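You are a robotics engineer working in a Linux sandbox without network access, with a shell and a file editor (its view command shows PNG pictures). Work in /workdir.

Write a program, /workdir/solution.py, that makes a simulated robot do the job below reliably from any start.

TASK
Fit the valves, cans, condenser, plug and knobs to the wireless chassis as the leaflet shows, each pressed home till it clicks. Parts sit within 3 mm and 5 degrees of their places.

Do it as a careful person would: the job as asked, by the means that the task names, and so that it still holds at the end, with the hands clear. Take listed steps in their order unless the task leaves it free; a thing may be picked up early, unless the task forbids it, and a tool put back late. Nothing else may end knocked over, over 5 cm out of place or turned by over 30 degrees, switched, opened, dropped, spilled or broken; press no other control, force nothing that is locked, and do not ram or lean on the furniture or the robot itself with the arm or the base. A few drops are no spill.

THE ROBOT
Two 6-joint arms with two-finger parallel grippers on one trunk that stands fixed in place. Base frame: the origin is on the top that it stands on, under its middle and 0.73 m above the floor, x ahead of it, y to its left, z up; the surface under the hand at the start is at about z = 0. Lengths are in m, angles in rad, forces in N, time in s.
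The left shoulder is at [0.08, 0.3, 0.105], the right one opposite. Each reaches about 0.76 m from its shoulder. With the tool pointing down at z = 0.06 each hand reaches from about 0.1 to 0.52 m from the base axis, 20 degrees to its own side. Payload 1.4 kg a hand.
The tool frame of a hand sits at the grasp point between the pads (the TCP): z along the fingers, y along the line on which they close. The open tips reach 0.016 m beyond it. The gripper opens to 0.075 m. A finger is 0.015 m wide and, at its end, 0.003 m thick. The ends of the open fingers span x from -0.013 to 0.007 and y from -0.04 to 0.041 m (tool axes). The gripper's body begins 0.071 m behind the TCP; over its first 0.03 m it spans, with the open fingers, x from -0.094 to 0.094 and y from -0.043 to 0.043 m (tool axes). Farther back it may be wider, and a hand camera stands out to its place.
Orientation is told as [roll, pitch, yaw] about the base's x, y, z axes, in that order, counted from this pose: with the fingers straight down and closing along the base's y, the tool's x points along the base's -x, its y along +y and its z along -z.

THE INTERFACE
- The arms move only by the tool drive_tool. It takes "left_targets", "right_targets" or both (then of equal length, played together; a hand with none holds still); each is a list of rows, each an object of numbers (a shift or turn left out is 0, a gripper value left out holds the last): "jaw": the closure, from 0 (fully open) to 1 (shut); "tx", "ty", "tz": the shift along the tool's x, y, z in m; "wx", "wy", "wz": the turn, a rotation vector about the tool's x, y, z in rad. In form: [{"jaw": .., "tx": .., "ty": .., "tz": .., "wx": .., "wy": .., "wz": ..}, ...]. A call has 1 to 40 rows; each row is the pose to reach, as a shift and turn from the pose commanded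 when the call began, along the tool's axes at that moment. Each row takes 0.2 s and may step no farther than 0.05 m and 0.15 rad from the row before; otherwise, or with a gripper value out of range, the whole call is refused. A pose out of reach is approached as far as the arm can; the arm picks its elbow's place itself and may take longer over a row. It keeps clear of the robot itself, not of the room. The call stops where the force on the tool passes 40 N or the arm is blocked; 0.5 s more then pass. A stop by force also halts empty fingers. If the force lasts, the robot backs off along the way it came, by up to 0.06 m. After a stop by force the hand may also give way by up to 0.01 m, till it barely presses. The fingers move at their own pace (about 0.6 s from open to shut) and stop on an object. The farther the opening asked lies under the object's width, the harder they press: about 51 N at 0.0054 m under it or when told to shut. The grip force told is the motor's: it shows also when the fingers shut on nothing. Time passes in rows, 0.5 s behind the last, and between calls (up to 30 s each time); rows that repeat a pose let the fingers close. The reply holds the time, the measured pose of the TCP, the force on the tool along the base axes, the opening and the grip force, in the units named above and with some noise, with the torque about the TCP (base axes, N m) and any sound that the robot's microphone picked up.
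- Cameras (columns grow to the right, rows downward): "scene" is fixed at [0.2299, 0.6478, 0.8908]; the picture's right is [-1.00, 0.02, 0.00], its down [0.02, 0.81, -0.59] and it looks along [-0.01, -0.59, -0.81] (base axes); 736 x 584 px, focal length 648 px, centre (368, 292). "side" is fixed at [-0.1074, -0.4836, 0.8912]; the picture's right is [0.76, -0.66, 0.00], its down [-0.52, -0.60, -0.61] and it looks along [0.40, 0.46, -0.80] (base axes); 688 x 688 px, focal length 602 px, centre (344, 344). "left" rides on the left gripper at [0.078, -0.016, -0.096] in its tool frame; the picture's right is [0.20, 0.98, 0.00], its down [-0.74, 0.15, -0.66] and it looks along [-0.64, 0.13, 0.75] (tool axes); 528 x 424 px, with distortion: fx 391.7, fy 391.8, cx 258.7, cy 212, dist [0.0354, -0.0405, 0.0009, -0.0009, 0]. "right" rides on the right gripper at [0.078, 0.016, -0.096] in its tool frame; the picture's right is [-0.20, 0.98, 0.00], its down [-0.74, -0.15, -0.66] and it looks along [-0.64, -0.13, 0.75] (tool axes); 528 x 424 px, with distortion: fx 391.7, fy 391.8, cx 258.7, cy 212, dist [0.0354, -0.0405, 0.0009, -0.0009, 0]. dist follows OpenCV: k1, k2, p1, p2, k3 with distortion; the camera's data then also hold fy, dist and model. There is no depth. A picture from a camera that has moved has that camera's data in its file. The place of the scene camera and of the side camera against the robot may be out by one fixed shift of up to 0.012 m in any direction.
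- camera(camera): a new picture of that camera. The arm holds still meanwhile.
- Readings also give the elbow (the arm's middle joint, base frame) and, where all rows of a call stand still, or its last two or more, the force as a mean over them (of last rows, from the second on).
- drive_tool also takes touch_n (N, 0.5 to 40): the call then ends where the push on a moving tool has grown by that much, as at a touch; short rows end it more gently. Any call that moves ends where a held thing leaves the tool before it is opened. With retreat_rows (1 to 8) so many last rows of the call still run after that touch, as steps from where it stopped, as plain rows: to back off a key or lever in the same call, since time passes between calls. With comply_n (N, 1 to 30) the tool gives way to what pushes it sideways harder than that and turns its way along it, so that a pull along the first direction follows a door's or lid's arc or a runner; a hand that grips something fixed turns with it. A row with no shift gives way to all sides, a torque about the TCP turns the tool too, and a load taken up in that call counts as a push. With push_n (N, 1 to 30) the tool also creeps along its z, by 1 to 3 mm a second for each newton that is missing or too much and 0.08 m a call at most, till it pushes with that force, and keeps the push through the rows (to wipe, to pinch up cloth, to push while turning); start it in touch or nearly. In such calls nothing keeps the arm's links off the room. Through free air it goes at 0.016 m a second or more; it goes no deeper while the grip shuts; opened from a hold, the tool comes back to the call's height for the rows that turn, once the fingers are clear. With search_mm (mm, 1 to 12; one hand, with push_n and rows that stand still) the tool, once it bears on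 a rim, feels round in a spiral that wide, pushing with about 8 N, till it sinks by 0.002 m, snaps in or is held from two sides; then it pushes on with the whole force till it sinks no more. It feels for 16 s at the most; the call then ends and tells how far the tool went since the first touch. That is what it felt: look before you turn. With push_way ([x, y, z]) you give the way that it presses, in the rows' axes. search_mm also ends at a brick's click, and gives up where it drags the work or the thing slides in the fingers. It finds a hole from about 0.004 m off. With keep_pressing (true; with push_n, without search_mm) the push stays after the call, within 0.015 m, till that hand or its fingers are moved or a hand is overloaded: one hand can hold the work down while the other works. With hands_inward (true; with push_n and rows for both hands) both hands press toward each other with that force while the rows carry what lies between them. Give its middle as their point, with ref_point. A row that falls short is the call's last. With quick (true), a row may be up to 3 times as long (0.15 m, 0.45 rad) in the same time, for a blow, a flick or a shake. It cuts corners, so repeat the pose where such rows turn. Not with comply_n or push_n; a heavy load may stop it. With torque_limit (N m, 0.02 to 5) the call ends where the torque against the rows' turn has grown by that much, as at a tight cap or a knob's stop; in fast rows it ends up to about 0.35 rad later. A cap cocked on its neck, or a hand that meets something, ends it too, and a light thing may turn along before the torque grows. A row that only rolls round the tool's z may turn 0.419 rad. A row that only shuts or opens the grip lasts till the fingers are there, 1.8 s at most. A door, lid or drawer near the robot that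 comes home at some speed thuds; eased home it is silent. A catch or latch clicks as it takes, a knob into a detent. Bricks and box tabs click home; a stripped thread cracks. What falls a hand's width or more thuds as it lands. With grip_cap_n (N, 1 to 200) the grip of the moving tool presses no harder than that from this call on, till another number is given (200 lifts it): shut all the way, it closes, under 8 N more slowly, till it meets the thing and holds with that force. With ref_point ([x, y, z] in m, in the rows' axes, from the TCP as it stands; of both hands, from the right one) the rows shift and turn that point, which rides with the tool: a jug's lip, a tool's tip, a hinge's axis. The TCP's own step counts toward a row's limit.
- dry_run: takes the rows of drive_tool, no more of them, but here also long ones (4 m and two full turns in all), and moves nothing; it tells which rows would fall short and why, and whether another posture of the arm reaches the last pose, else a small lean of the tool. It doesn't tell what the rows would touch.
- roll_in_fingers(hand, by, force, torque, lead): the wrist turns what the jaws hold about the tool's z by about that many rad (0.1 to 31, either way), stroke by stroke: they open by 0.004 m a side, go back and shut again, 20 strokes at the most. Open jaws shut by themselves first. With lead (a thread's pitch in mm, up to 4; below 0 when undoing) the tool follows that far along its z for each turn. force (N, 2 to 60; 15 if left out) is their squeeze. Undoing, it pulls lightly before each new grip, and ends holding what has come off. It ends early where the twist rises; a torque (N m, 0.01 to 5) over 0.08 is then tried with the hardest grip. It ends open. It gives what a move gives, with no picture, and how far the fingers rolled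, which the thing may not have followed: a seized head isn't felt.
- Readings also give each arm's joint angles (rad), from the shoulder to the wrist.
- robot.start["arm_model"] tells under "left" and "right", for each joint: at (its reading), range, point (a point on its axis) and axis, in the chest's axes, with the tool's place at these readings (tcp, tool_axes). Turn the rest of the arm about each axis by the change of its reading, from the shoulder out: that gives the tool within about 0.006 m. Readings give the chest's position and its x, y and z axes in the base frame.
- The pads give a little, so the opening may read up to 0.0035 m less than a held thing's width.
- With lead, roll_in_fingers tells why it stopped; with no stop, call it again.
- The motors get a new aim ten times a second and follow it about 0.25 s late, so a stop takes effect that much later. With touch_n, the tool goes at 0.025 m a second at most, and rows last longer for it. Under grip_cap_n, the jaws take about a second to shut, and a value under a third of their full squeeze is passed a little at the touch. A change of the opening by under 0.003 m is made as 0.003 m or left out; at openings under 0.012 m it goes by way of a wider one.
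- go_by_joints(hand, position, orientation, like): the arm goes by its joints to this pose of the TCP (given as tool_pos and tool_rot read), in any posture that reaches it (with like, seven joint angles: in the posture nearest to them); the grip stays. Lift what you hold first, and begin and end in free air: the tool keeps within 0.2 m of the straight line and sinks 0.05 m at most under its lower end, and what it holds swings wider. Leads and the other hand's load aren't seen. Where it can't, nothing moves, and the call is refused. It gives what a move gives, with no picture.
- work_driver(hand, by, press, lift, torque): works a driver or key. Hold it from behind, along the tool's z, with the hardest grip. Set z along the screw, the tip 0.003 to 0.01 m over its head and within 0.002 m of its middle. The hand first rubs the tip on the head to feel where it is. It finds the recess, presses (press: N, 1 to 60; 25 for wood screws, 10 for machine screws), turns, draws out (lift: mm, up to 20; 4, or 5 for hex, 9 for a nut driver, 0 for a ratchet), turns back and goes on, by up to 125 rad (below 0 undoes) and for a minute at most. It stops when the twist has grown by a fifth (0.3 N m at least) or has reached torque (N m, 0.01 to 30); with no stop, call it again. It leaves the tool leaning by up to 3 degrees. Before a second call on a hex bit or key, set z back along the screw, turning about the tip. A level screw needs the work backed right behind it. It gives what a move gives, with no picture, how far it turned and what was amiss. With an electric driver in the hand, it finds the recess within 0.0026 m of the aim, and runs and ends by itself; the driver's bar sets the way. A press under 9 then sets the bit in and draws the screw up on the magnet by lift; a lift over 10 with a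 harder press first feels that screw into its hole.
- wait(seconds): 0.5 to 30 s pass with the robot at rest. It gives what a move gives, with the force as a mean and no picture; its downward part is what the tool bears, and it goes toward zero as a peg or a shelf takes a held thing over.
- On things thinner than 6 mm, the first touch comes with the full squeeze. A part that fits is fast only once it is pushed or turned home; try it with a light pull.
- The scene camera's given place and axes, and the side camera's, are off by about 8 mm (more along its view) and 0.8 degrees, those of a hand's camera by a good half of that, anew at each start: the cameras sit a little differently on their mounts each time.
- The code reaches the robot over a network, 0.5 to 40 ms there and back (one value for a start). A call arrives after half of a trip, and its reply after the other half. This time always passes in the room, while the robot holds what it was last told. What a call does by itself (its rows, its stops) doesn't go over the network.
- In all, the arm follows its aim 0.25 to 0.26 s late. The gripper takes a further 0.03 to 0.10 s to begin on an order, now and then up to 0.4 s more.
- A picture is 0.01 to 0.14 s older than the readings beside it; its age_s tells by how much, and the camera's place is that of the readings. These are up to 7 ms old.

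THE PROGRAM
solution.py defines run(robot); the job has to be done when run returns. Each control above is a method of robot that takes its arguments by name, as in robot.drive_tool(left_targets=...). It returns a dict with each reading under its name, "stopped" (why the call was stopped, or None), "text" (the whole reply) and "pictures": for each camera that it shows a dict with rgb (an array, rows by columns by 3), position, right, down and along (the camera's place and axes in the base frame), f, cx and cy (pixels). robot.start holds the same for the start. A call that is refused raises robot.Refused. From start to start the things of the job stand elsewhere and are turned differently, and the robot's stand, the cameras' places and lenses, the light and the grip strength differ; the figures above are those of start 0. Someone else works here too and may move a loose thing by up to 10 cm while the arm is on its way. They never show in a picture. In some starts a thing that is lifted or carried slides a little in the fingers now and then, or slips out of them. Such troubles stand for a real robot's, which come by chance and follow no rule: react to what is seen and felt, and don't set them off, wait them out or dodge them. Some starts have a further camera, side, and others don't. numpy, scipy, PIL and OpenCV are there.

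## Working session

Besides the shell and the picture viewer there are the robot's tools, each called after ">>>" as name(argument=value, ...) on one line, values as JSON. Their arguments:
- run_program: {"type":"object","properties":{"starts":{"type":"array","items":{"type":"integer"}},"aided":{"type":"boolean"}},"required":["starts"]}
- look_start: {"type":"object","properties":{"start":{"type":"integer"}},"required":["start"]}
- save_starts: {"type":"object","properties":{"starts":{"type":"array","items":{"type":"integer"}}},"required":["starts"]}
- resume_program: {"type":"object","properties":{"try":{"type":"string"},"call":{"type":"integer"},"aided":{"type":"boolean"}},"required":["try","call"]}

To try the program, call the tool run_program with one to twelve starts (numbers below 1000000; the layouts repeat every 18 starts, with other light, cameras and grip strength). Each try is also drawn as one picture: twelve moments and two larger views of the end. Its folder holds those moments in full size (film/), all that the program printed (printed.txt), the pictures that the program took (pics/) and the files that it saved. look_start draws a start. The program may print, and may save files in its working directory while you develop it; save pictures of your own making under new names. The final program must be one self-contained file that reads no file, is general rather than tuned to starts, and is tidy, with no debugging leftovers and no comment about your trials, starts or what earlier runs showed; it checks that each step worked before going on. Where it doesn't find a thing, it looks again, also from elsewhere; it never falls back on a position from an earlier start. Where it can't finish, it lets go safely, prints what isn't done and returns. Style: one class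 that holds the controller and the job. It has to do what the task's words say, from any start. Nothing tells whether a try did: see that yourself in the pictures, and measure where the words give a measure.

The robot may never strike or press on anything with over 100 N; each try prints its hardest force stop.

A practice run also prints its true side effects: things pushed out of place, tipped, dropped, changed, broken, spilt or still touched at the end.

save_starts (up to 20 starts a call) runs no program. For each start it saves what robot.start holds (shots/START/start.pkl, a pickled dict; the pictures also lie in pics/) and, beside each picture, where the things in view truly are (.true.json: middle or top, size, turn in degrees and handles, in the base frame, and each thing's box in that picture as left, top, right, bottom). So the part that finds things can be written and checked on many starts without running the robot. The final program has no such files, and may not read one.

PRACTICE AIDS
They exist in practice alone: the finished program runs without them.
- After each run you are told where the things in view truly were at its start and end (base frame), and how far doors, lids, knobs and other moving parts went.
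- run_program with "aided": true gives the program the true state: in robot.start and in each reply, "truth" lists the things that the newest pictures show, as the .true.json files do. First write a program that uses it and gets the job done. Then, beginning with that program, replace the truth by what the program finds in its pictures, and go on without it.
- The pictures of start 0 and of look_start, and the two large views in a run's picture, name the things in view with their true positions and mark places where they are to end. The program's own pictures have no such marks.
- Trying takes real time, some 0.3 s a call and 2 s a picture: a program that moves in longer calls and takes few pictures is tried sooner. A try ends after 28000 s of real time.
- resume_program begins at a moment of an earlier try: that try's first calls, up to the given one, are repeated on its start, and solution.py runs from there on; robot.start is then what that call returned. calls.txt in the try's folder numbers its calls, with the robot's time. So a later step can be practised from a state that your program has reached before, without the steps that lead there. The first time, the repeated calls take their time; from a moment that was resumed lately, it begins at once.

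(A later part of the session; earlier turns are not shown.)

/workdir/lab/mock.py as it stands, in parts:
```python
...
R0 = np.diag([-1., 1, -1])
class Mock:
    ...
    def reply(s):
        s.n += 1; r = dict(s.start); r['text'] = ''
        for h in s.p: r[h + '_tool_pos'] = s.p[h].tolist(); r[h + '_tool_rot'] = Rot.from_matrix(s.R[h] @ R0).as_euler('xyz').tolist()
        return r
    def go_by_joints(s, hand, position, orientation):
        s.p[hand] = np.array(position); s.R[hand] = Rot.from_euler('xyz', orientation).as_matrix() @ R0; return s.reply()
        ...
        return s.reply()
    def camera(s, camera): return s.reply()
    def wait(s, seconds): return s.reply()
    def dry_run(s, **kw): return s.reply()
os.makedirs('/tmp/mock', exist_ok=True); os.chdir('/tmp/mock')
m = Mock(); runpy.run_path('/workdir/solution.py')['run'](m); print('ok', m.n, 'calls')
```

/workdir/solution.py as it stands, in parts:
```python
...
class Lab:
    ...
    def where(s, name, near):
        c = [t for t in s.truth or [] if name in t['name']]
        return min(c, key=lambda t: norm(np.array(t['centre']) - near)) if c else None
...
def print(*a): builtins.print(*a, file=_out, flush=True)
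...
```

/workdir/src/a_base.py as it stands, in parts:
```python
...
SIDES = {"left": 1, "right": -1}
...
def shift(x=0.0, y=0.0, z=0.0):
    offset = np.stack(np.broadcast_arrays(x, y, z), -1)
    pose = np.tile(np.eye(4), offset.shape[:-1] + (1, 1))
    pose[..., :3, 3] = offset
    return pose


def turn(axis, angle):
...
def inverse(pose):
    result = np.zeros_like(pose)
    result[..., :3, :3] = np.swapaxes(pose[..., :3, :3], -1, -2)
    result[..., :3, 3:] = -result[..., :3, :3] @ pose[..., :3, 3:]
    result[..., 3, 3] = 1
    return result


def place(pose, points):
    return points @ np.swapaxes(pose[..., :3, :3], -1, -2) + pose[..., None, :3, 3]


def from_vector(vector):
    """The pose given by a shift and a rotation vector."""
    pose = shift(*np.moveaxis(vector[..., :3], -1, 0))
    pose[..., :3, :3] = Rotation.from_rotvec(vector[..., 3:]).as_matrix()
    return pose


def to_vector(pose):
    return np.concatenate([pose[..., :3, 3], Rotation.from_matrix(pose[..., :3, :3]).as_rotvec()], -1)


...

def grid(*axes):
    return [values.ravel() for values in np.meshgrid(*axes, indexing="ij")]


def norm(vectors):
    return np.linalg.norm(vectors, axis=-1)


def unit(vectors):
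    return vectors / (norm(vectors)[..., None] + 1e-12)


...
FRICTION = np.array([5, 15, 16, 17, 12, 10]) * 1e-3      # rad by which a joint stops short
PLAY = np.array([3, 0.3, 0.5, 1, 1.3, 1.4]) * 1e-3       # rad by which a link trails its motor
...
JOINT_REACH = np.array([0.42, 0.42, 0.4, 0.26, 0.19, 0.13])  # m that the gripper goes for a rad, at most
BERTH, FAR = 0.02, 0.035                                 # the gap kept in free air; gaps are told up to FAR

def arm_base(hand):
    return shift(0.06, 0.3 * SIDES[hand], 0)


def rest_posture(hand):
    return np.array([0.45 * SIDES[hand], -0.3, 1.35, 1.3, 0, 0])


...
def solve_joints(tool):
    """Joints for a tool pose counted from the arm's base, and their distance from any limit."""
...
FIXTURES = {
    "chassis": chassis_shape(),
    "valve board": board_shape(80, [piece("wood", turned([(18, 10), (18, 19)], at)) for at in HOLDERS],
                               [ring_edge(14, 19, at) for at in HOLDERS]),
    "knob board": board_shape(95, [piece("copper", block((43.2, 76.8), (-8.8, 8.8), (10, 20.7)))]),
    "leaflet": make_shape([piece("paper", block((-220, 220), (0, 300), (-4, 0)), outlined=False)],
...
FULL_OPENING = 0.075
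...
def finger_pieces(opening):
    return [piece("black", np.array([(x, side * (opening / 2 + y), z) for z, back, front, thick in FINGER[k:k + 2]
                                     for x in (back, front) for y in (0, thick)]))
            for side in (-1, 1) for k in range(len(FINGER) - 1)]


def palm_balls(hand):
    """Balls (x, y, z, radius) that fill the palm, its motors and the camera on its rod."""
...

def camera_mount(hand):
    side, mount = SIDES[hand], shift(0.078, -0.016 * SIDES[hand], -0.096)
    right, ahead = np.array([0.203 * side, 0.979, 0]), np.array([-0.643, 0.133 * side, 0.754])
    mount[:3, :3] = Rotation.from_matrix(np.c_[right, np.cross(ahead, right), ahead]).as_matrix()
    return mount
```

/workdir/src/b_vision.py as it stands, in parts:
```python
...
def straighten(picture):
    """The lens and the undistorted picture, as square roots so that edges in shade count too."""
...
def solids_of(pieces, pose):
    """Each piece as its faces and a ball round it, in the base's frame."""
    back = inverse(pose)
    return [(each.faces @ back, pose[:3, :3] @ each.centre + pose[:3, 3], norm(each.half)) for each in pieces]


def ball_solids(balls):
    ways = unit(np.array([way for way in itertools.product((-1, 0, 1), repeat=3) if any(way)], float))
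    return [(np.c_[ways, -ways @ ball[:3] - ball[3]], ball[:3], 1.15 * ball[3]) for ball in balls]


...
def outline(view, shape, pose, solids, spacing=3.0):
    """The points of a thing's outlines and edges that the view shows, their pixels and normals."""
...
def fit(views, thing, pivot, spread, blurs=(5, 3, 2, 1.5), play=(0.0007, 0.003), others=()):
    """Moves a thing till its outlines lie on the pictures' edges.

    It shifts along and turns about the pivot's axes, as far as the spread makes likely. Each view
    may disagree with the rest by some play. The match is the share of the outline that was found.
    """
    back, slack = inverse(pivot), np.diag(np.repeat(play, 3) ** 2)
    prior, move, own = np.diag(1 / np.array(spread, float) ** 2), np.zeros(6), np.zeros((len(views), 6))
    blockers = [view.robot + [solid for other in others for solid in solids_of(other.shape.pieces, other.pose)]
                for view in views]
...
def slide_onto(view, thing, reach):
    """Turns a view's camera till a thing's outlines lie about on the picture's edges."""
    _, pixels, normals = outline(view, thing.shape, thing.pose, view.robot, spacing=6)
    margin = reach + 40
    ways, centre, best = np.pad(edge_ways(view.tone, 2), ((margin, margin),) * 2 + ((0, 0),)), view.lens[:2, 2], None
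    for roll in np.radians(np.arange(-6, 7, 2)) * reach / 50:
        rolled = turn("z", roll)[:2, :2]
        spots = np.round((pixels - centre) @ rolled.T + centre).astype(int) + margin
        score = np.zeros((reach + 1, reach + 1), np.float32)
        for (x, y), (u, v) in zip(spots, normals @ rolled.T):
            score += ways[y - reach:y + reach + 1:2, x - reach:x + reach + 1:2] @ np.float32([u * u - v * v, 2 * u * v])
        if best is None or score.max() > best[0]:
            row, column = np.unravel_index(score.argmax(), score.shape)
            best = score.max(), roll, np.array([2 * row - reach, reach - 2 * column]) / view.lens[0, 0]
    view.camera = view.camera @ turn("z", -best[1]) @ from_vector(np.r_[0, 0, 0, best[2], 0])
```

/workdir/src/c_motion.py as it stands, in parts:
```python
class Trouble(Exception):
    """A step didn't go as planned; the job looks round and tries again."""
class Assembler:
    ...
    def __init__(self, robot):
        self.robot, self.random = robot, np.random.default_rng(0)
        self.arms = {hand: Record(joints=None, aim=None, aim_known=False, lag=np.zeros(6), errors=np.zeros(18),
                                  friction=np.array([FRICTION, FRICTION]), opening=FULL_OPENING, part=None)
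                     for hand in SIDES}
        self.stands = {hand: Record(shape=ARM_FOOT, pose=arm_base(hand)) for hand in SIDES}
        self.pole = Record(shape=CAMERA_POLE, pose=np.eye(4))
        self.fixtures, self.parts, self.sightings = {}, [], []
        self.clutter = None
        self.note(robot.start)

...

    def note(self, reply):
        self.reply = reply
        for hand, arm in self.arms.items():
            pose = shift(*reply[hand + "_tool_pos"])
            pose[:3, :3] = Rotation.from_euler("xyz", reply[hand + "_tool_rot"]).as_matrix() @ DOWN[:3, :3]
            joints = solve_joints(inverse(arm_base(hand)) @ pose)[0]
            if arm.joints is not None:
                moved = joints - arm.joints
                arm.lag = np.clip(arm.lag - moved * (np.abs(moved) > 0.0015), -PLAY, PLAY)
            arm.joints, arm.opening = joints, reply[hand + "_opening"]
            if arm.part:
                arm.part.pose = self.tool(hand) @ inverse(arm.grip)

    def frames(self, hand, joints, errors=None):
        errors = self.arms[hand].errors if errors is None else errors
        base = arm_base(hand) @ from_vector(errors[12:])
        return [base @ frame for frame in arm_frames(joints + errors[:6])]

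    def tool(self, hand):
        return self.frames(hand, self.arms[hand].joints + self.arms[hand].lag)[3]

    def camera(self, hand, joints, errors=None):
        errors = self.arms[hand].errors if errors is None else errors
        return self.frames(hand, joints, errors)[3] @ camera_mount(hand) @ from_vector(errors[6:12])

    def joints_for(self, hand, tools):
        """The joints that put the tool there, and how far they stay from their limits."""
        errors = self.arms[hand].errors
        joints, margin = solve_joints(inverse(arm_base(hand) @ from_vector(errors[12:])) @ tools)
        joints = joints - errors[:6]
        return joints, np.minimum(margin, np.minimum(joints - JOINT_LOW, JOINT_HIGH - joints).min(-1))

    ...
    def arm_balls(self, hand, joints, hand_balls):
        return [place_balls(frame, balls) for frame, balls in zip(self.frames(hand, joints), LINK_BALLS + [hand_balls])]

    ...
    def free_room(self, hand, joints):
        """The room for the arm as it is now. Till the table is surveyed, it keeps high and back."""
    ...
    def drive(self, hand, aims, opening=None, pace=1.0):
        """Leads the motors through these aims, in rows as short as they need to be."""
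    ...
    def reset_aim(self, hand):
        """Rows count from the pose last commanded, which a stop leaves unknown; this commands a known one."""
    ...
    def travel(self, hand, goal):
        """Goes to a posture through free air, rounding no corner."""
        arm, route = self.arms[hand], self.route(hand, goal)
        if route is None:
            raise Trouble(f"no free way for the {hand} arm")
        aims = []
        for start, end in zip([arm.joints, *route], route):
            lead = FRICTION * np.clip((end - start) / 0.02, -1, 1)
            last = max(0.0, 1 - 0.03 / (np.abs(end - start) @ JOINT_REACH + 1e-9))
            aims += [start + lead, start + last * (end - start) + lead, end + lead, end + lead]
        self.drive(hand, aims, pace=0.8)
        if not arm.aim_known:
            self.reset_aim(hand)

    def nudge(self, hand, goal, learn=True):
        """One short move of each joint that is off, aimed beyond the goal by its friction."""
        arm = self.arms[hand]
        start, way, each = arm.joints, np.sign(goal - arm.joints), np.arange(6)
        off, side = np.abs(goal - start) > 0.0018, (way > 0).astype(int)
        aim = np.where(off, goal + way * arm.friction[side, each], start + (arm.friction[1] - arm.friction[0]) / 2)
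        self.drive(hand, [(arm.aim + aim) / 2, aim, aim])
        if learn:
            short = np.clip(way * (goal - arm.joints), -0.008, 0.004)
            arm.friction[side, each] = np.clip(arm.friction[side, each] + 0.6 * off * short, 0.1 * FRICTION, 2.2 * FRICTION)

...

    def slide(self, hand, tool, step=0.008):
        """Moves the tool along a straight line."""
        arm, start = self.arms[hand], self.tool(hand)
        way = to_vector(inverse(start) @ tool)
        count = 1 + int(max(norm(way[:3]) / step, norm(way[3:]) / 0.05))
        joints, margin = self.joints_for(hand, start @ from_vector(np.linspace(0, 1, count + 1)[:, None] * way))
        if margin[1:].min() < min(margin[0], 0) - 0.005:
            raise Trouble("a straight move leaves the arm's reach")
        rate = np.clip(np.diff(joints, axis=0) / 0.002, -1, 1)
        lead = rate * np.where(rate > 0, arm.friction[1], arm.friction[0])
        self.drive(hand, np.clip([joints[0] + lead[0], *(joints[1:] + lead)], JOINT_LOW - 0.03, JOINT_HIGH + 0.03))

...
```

```bash
cd /workdir && python3 - <<'E'
s=open('src/a_base.py').read()
s=s[:s.index('\n\ndef camera_mount')]
s=s.replace('''def grid(*axes):''','''def camera_pose(picture):
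    pose = shift(*picture["position"])
    pose[:3, :3] = Rotation.from_matrix(np.c_[picture["right"], picture["down"], picture["along"]]).as_matrix()
    return pose


def tool_reading(reply, hand):
    pose = shift(*reply[hand + "_tool_pos"])
    pose[:3, :3] = Rotation.from_euler("xyz", reply[hand + "_tool_rot"]).as_matrix()
    return pose @ turn("y", np.pi)


def grid(*axes):''')
open('src/a_base.py','w').write(s)
s=open('src/b_vision.py').read()
s=s.replace('''"""Turns a view's camera till a thing's outlines lie about on the picture's edges."""''','''"""A thing's pose, swung about the camera till its outlines lie about on the picture's edges."""''')
s=s.replace('''    view.camera = view.camera @ turn("z", -best[1]) @ from_vector(np.r_[0, 0, 0, best[2], 0])
''','''    return view.camera @ from_vector(np.r_[0, 0, 0, -best[2], 0]) @ turn("z", best[1]) @ inverse(view.camera) @ thing.pose
''')
open('src/b_vision.py','w').write(s)
s=open('src/c_motion.py').read()
a=s.index('        self.arms = {'); b=s.index('        self.stands')
s=s[:a]+'''        self.arms = {hand: Record(
            joints=None, aim=None, aim_known=False, lag=np.zeros(6), friction=np.array([FRICTION, FRICTION]),
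            mount=inverse(tool_reading(robot.start, hand)) @ camera_pose(robot.start["pictures"][hand]),
            errors=np.zeros(18), opening=FULL_OPENING, part=None, grip=None) for hand in SIDES}
'''+s[b:]
a=s.index('    def note('); b=s.index('    def frames(')
s=s[:a]+'''    def note(self, reply):
        self.reply = reply
        for hand, arm in self.arms.items():
            arm.opening = reply[hand + "_opening"]
            self.note_pose(hand, tool_reading(reply, hand))

    def note_pose(self, hand, reading):
        arm, joints = self.arms[hand], solve_joints(inverse(arm_base(hand)) @ reading)[0]
        if arm.joints is not None:
            moved = joints - arm.joints
            arm.lag = np.clip(arm.lag - moved * (np.abs(moved) > 0.0015), -PLAY, PLAY)
        arm.joints = joints
        if arm.part:
            arm.part.pose = self.tool(hand) @ inverse(arm.grip)

'''+s[b:]
s=s.replace("@ camera_mount(hand) @","@ self.arms[hand].mount @")
a=s.index('    def nudge('); b=s.index('    def slide(')
s=s[:a]+'''    def nudge(self, hand, tool, learn=True):
        """One short move of each joint that is off, aimed beyond its goal by its play and friction."""
        arm, each = self.arms[hand], np.arange(6)
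        miss = self.joints_for(hand, tool)[0] - arm.joints - arm.lag
        off, way, side = np.abs(miss) > 0.0018, np.sign(miss), (miss > 0).astype(int)
        goal = arm.joints + arm.lag + miss + way * PLAY
        aim = np.where(off, goal + way * arm.friction[side, each], arm.joints + (arm.friction[1] - arm.friction[0]) / 2)
        self.drive(hand, [(arm.aim + aim) / 2, aim, aim])
        if learn:
            short = 0.6 * off * np.clip(way * (goal - arm.joints), -0.008, 0.004)
            arm.friction[side, each] = np.clip(arm.friction[side, each] + short, 0.1 * FRICTION, 2.2 * FRICTION)

    def settle(self, hand, tool, tries=4, within=0.001, point=np.eye(4)):
        """Brings the tool to a near pose, till a point that rides with it is close enough."""
        for _ in range(tries):
            miss = to_vector(inverse(tool @ point) @ self.tool(hand) @ point)
            if norm(miss[:3]) < within and norm(miss[3:]) < 12 * within:
                return
            self.nudge(hand, tool)

'''+s[b:]
open('src/c_motion.py','w').write(s)
E
cat > src/d_scene.py <<'E'

    # ---- Looking ----

    def look(self, hand):
        picture = self.robot.camera(camera=hand)["pictures"][hand]
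        self.note_pose(hand, camera_pose(picture) @ inverse(self.arms[hand].mount))
        lens, tone = straighten(picture)
        postures = {name: (arm.joints + arm.lag, arm.opening) for name, arm in self.arms.items()}
        return self.locate(Record(hand=hand, lens=lens, tone=tone, postures=postures))

    def locate(self, view):
        """Gives a view its camera's pose and the robot's solids, by the latest calibration."""
        view.camera, view.robot = self.camera(view.hand, view.postures[view.hand][0]), []
        for hand, (joints, opening) in view.postures.items():
            balls = self.arm_balls(hand, joints, palm_balls(hand))
            view.robot += solids_of(finger_pieces(opening), self.frames(hand, joints)[3])
            view.robot += ball_solids(np.vstack(balls[:2] if hand == view.hand else balls))
        return view

    def survey(self, hand, spots, count, distances=(0.22, 0.34), lowest=0.8):
        """Yields views that together show the spots from several sides, none looking flatter than lowest."""
        arm, tries = self.arms[hand], 12000
        heading, roll = self.random.uniform(-np.pi, np.pi, (2, tries))
        aimed = shift(*spots[self.random.integers(len(spots), size=tries)].T) @ turn("z", heading)
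        aimed = aimed @ turn("y", np.pi / 2 + self.random.uniform(lowest, np.pi / 2, tries)) @ turn("z", roll)
        cameras = aimed @ shift(z=-self.random.uniform(*distances, tries)) @ turn("x", -0.17)
        joints, margin = self.joints_for(hand, cameras @ inverse(arm.mount))
        chosen = np.flatnonzero((margin > 0.08) & (np.abs(joints[:, 4]) < 1.2))[:500]
        chosen = chosen[self.free_room(hand, joints[chosen]) > 1.25 * BERTH] if len(chosen) else chosen
        joints, local = joints[chosen], place(inverse(cameras[chosen]), spots)
        across, down = np.moveaxis(local[..., :2] / np.maximum(local[..., 2:], 0.01), -1, 0)
        shown = (np.abs(across) < 0.58) & (down > -0.46) & (down < np.where(np.abs(across) < 0.14, 0.3, -0.06))
        worth = shown * np.minimum(distances[0] / norm(local), 1)
        rays, fresh, novel = unit(spots - cameras[chosen][:, None, :3, 3]), np.ones(worth.shape), np.ones(len(joints))
        while count and novel.any():
            gain = (worth * fresh).sum(1) * novel * np.exp(-0.25 * np.abs(joints - arm.joints) @ JOINT_REACH)
            best = np.argmax(gain + 1e-9 * novel)
            novel *= 1 - np.exp(-(norm(joints - joints[best]) / 0.9) ** 2)
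            route = self.route(hand, joints[best])
            if route is not None:
                self.follow(hand, route)
                fresh *= 1 - worth[best] * (0.4 + 0.6 * np.exp(-(norm(rays - rays[best]) / 0.4) ** 2))
                count -= 1
                yield self.look(hand)

    # ---- Calibration on the chassis ----

    def sight_chassis(self, view, reach=0):
        """Fits the chassis in a view, seeking it that many pixels off, and keeps where the camera was against it."""
        chassis, pivot = self.fixtures["chassis"], view.camera @ SIGHTING_POINT
        if len(outline(view, chassis.shape, chassis.pose, view.robot)[0]) < 200:
            return None
        guess = Record(shape=chassis.shape, pose=slide_onto(view, chassis, reach) if reach else chassis.pose)
        found = fit([view], guess, pivot, np.repeat((0.01, 0.04), 3), (5, 4, 3, 2, 1.5) if reach else (4, 2, 1.5),
                    play=(0.0004, 0.002), others=[part for part in self.parts if part.pose is not None])
        if found.match > 0.6 and found.count > 150:
            self.sightings.append(Record(hand=view.hand, joints=view.postures[view.hand][0], match=found.match,
                                         seen=inverse(found.pose) @ pivot,
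                                         weight=np.linalg.cholesky(found.information + 1e-3 * np.eye(6)).T))
            return found
        return None

    def calibrate(self):
        """Finds the arms' errors and the chassis' place that best explain all sightings."""
        chassis, start = self.fixtures["chassis"], np.r_[self.arms["left"].errors, self.arms["right"].errors, 0, 0, 0]
        groups = [[each for each in self.sightings if each.hand == hand] for hand in SIDES]

        def chassis_at(values):
            return chassis.pose @ shift(*values[36:38]) @ turn("z", values[38])

        def misfits(values):
            result = [values[:36] / np.tile(ERROR_SPREAD, 2), values[36:] / 0.1]
            for hand, errors, group in zip(SIDES, (values[:18], values[18:36]), groups):
                if group:
                    joints, seen, weight = (np.array([getattr(each, key) for each in group])
                                            for key in ("joints", "seen", "weight"))
                    miss = inverse(chassis_at(values) @ seen) @ self.camera(hand, joints, errors) @ SIGHTING_POINT
                    result.append((weight @ to_vector(miss)[..., None]).ravel())
            return np.concatenate(result)

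        values = least_squares(misfits, start, loss="soft_l1", f_scale=2.5, x_scale=0.01, max_nfev=30).x
        self.arms["left"].errors, self.arms["right"].errors, chassis.pose = values[:18], values[18:36], chassis_at(values)
E
python3 - <<'E'
s=open('/workdir/src/a_base.py').read()
s=s.replace('''BERTH, FAR =''','''ERROR_SPREAD = np.repeat([0.03, 0.03, 0.004, 0.006, 0.007, 0.015], 3)
SIGHTING_POINT = shift(z=0.12)
BERTH, FAR =''')
open('/workdir/src/a_base.py','w').write(s)
s=open('/workdir/src/c_motion.py').read()
s=s.replace('''        """Goes to a posture through free air, rounding no corner."""
        arm, route = self.arms[hand], self.route(hand, goal)
        if route is None:
            raise Trouble(f"no free way for the {hand} arm")
        aims = []
''','''        route = self.route(hand, goal)
        if route is None:
            raise Trouble(f"no free way for the {hand} arm")
        self.follow(hand, route)

    def follow(self, hand, route):
        """Goes along a route, easing into each of its postures."""
        arm, aims = self.arms[hand], []
''')
open('/workdir/src/c_motion.py','w').write(s)
E
cat > build.sh <<'E'
#!/bin/bash
# usage: build.sh [dev files...]  -> solution.py
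cd /workdir; cat src/[a-y]_*.py > solution.py
if [ $# -gt 0 ]; then cat lab/dev.py "$@" >> solution.py; else cat src/z_run.py >> solution.py; fi
cat src/[a-y]_*.py > core.py
E
chmod +x build.sh
cat > lab/dev.py <<'E'


import builtins, pickle, time, traceback, copy
np.set_printoptions(precision=4, suppress=True, linewidth=220)
_out = open('out.txt', 'w')
def log(*a): builtins.print(*a, file=_out, flush=True)
class Dev(Assembler):
    def __init__(self, robot):
        self.LOG, self.VIEWS, self.truth = [], [], robot.start.get('truth')
        super().__init__(robot)
    def note(self, reply):
        super().note(reply)
        self.LOG.append(({h: (a.aim, a.joints) for h, a in self.arms.items()}, {k: v for k, v in reply.items() if k not in ('pictures', 'text', 'arm_model')}))
        if reply['stopped'] or 'out of reach' in reply['text']: log('  !!', reply['time_s'], [l for l in reply['text'].split('\n') if 'stop' in l or 'reach' in l])
        if reply.get('heard'): log('  heard', reply['time_s'], reply['heard'])
    def look(self, hand):
        robot = self.robot; got = {}
        class Spy:
            def camera(_, **kw):
                got.update(robot.camera(**kw)); return got
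        self.robot = Spy()
        try: view = super().look(hand)
        finally: self.robot = robot
        self.truth = got.get('truth'); view.index = len(self.VIEWS)
        self.VIEWS.append(dict(hand=hand, postures=view.postures, picture={k: v for k, v in got['pictures'][hand].items() if k != 'rgb'}, truth=self.truth, time=self.reply['time_s'],
                               errors={h: a.errors for h, a in self.arms.items()}, grips={h: (a.part.name, a.grip) for h, a in self.arms.items() if a.part},
                               fixtures={k: f.pose for k, f in self.fixtures.items()}, parts=[(p.name, p.pose, p.hand) for p in self.parts]))
        return view
    def save(self):
        pickle.dump(dict(log=self.LOG, views=self.VIEWS, errors={h: a.errors for h, a in self.arms.items()}, mounts={h: a.mount for h, a in self.arms.items()},
                         fixtures={k: f.pose for k, f in self.fixtures.items()}, sightings=[vars(s) for s in self.sightings], truth=self.robot.start.get('truth'),
                         extra=getattr(self, 'extra', None)), open('log.pkl', 'wb'))
E
cat > lab/s1.py <<'E'
def run(robot):
    S = Dev(robot); t0 = time.process_time()
    try:
        for hand in SIDES:
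            S.reset_aim(hand); S.slide(hand, shift(-0.03, 0, 0.06) @ S.tool(hand) @ turn('y', -0.25), 0.02)
        for hand in SIDES: S.travel(hand, rest_posture(hand))
        t = [t for t in robot.start['truth'] if 'chassis' in t['name']][0]
        S.fixtures['chassis'] = Record(shape=FIXTURES['chassis'], pose=shift(*t['centre'][:2]) @ turn('z', np.radians(t['yaw'])), hand=None)
        for hand, side in SIDES.items():
            middle = np.stack(grid([0.25, 0.31, 0.37], [-0.04, 0.03, 0.1], [0.04]), -1)
            spots = place(S.fixtures['chassis'].pose, np.stack(grid(np.linspace(-0.13, 0.13, 6), np.linspace(-0.07, 0.07, 3), [0.045]), -1))
            for kw in (dict(spots=middle, count=2, distances=(0.3, 0.36), lowest=0.9), dict(spots=spots, count=6, distances=(0.16, 0.28), lowest=0.55)):
                for view in S.survey(hand, **kw):
                    n = sum(s.hand == hand for s in S.sightings)
                    f = S.sight_chassis(view, 50 if n < 2 else 24)
                    log(view.index, hand, view.postures[hand][0].round(2), f and (round(f.match, 2), f.count, (f.move * 1000).round(1)), round(time.process_time() - t0))
                    if f: S.calibrate()
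            spots = np.stack(grid(np.arange(0.14, 0.58, 0.04), side * np.arange(0.11, 0.5, 0.04), [0.02]), -1)
            for view in S.survey(hand, spots, 9):
                f = S.sight_chassis(view)
                log(view.index, hand, view.postures[hand][0].round(2), f and (round(f.match, 2), f.count, (f.move * 1000).round(1)), round(time.process_time() - t0))
                if f: S.calibrate()
            S.travel(hand, rest_posture(hand))
        log({h: a.errors * 1000 for h, a in S.arms.items()}, to_vector(S.fixtures['chassis'].pose), t)
    finally: S.save()
E
sed -i 's/def go_by_joints(s, hand, position, orientation):/def go_by_joints(s, hand, position, orientation, like=None):/' lab/mock.py
python3 - <<'E'
s=open('/workdir/lab/mock.py').read()
s=s.replace("    def camera(s, camera): return s.reply()","""    def camera(s, camera):
        r = s.reply(); p = dict(s.start['pictures'][camera]); R1 = Rot.from_euler('xyz', s.start[camera + '_tool_rot']).as_matrix() @ R0; D = s.R[camera] @ R1.T
        p['position'] = s.p[camera] + D @ (p['position'] - s.start[camera + '_tool_pos'])
        for k in ('right', 'down', 'along'): p[k] = D @ p[k]
        r['pictures'] = {camera: p}; return r""")
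open('/workdir/lab/mock.py','w').write(s)
E
./build.sh lab/s1.py; time python3 lab/mock.py 2>&1 | tail -8; cat /tmp/mock/out.txt | cut -c1-150 | head -40
```

```text
ok 100 calls
0 left [-0.15  0.07  1.76  1.41 -0.86 -0.83] None 0
1 left [-0.98 -0.09  1.74  0.95 -0.   -1.98] None 0
2 left [-0.41 -0.14  1.91  1.06 -0.55 -0.8 ] None 1
3 left [-0.54 -0.06  1.76  1.3   0.    1.52] None 1
4 left [-1.08  0.14  1.55  1.11  0.23 -1.42] None 1
5 left [-0.48  0.22  1.82  0.74 -0.81 -1.92] None 1
6 left [-0.54  0.38  1.27  1.29 -0.32  0.92] None 1
7 left [-1.17  0.08  1.82  1.38  0.73  1.9 ] None 1
8 left [-0.08 -0.65  2.08  1.32  0.09  1.33] None 1
9 left [-0.08 -0.23  1.79  1.44  0.1  -0.92] None 1
10 left [ 0.7   0.27  1.76  1.19 -1.05 -1.57] None 1
11 left [ 0.44 -0.03  1.71  1.42 -0.02  1.69] None 2
12 left [-0.75 -0.04  1.81  1.47  0.08  0.63] None 2
13 left [-0.66  0.36  1.14  1.43  0.13 -1.93] None 2
14 left [ 1.34 -0.33  2.16  1.36 -0.5  -1.16] None 2
15 left [-0.38  0.05  1.83  1.24  0.93  1.87] None 2
16 left [-0.55 -0.33  2.04  0.87 -0.07 -1.56] None 2
17 right [0.78 0.16 1.28 1.47 0.32 0.99] None 2
18 right [ 1.03 -0.08  1.55  1.35 -0.24 -1.16] None 2
19 right [0.33 0.22 1.62 1.27 0.69 0.57] None 2
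20 right [ 1.3   0.14  1.5   1.24 -0.31  1.84] None 2
21 right [ 1.25  0.37  1.44  1.13 -0.52 -1.69] None 3
22 right [ 0.7   0.12  1.53  1.29 -0.15 -0.83] None 3
23 right [ 1.04 -0.46  2.19  0.83 -0.07  1.76] None 3
24 right [ 0.93 -0.56  2.23  1.04 -0.11 -1.69] None 3
25 right [-0.08 -0.72  2.14  1.47 -0.15 -0.98] None 3
26 right [ 0.24 -0.45  2.    1.18  0.12  1.43] None 3
27 right [-1.01 -0.37  2.26  1.43  0.94  1.27] None 3
28 right [-0.08  0.15  1.49  1.33  0.07 -0.39] None 3
29 right [ 0.79  0.02  1.66  1.44 -0.58 -1.79] None 3
30 right [ 1.31 -0.64  2.27  1.34 -0.63 -0.6 ] None 3
31 right [-0.23 -0.31  2.1   0.69 -0.19 -1.74] None 3
32 right [-0.72 -0.14  1.74  1.4   0.26  1.92] None 3
33 right [-0.81 -0.42  2.05  1.23  0.23  0.3 ] None 3
{'left': array([0., 0., 0., 0., 0., 0., 0., 0., 0., 0., 0., 0., 0., 0., 0., 0., 0., 0.]), 'right': array([0., 0., 0., 0., 0., 0., 0., 0., 0., 0., 0., 
real	0m3.580s
user	0m3.411s
sys	0m0.321s
```

```bash
cd /workdir; ls; cat build.sh; wc -l src/* lab/*
```

```text
build.sh
core.py
devlib.py
kin.py
kin0.py
lab
pics
rec.py
runs
shots
solution.py
src
start0
tmp
tools_m.py
vis0.py
#!/bin/bash
# usage: build.sh [dev files...]  -> solution.py
cd /workdir; cat src/[a-y]_*.py > solution.py
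if [ $# -gt 0 ]; then cat lab/dev.py "$@" >> solution.py; else cat src/z_run.py >> solution.py; fi
cat src/[a-y]_*.py > core.py
  365 src/a_base.py
  151 src/b_vision.py
  240 src/c_motion.py
   82 src/d_scene.py
  306 lab/a_base_old.py
   32 lab/dev.py
  113 lab/lab.py
   35 lab/mock.py
   25 lab/s1.py
   15 lab/t1.py
   36 lab/t2.py
   33 lab/t3.py
   54 lab/t4.py
   46 lab/t5.py
 1533 total
```

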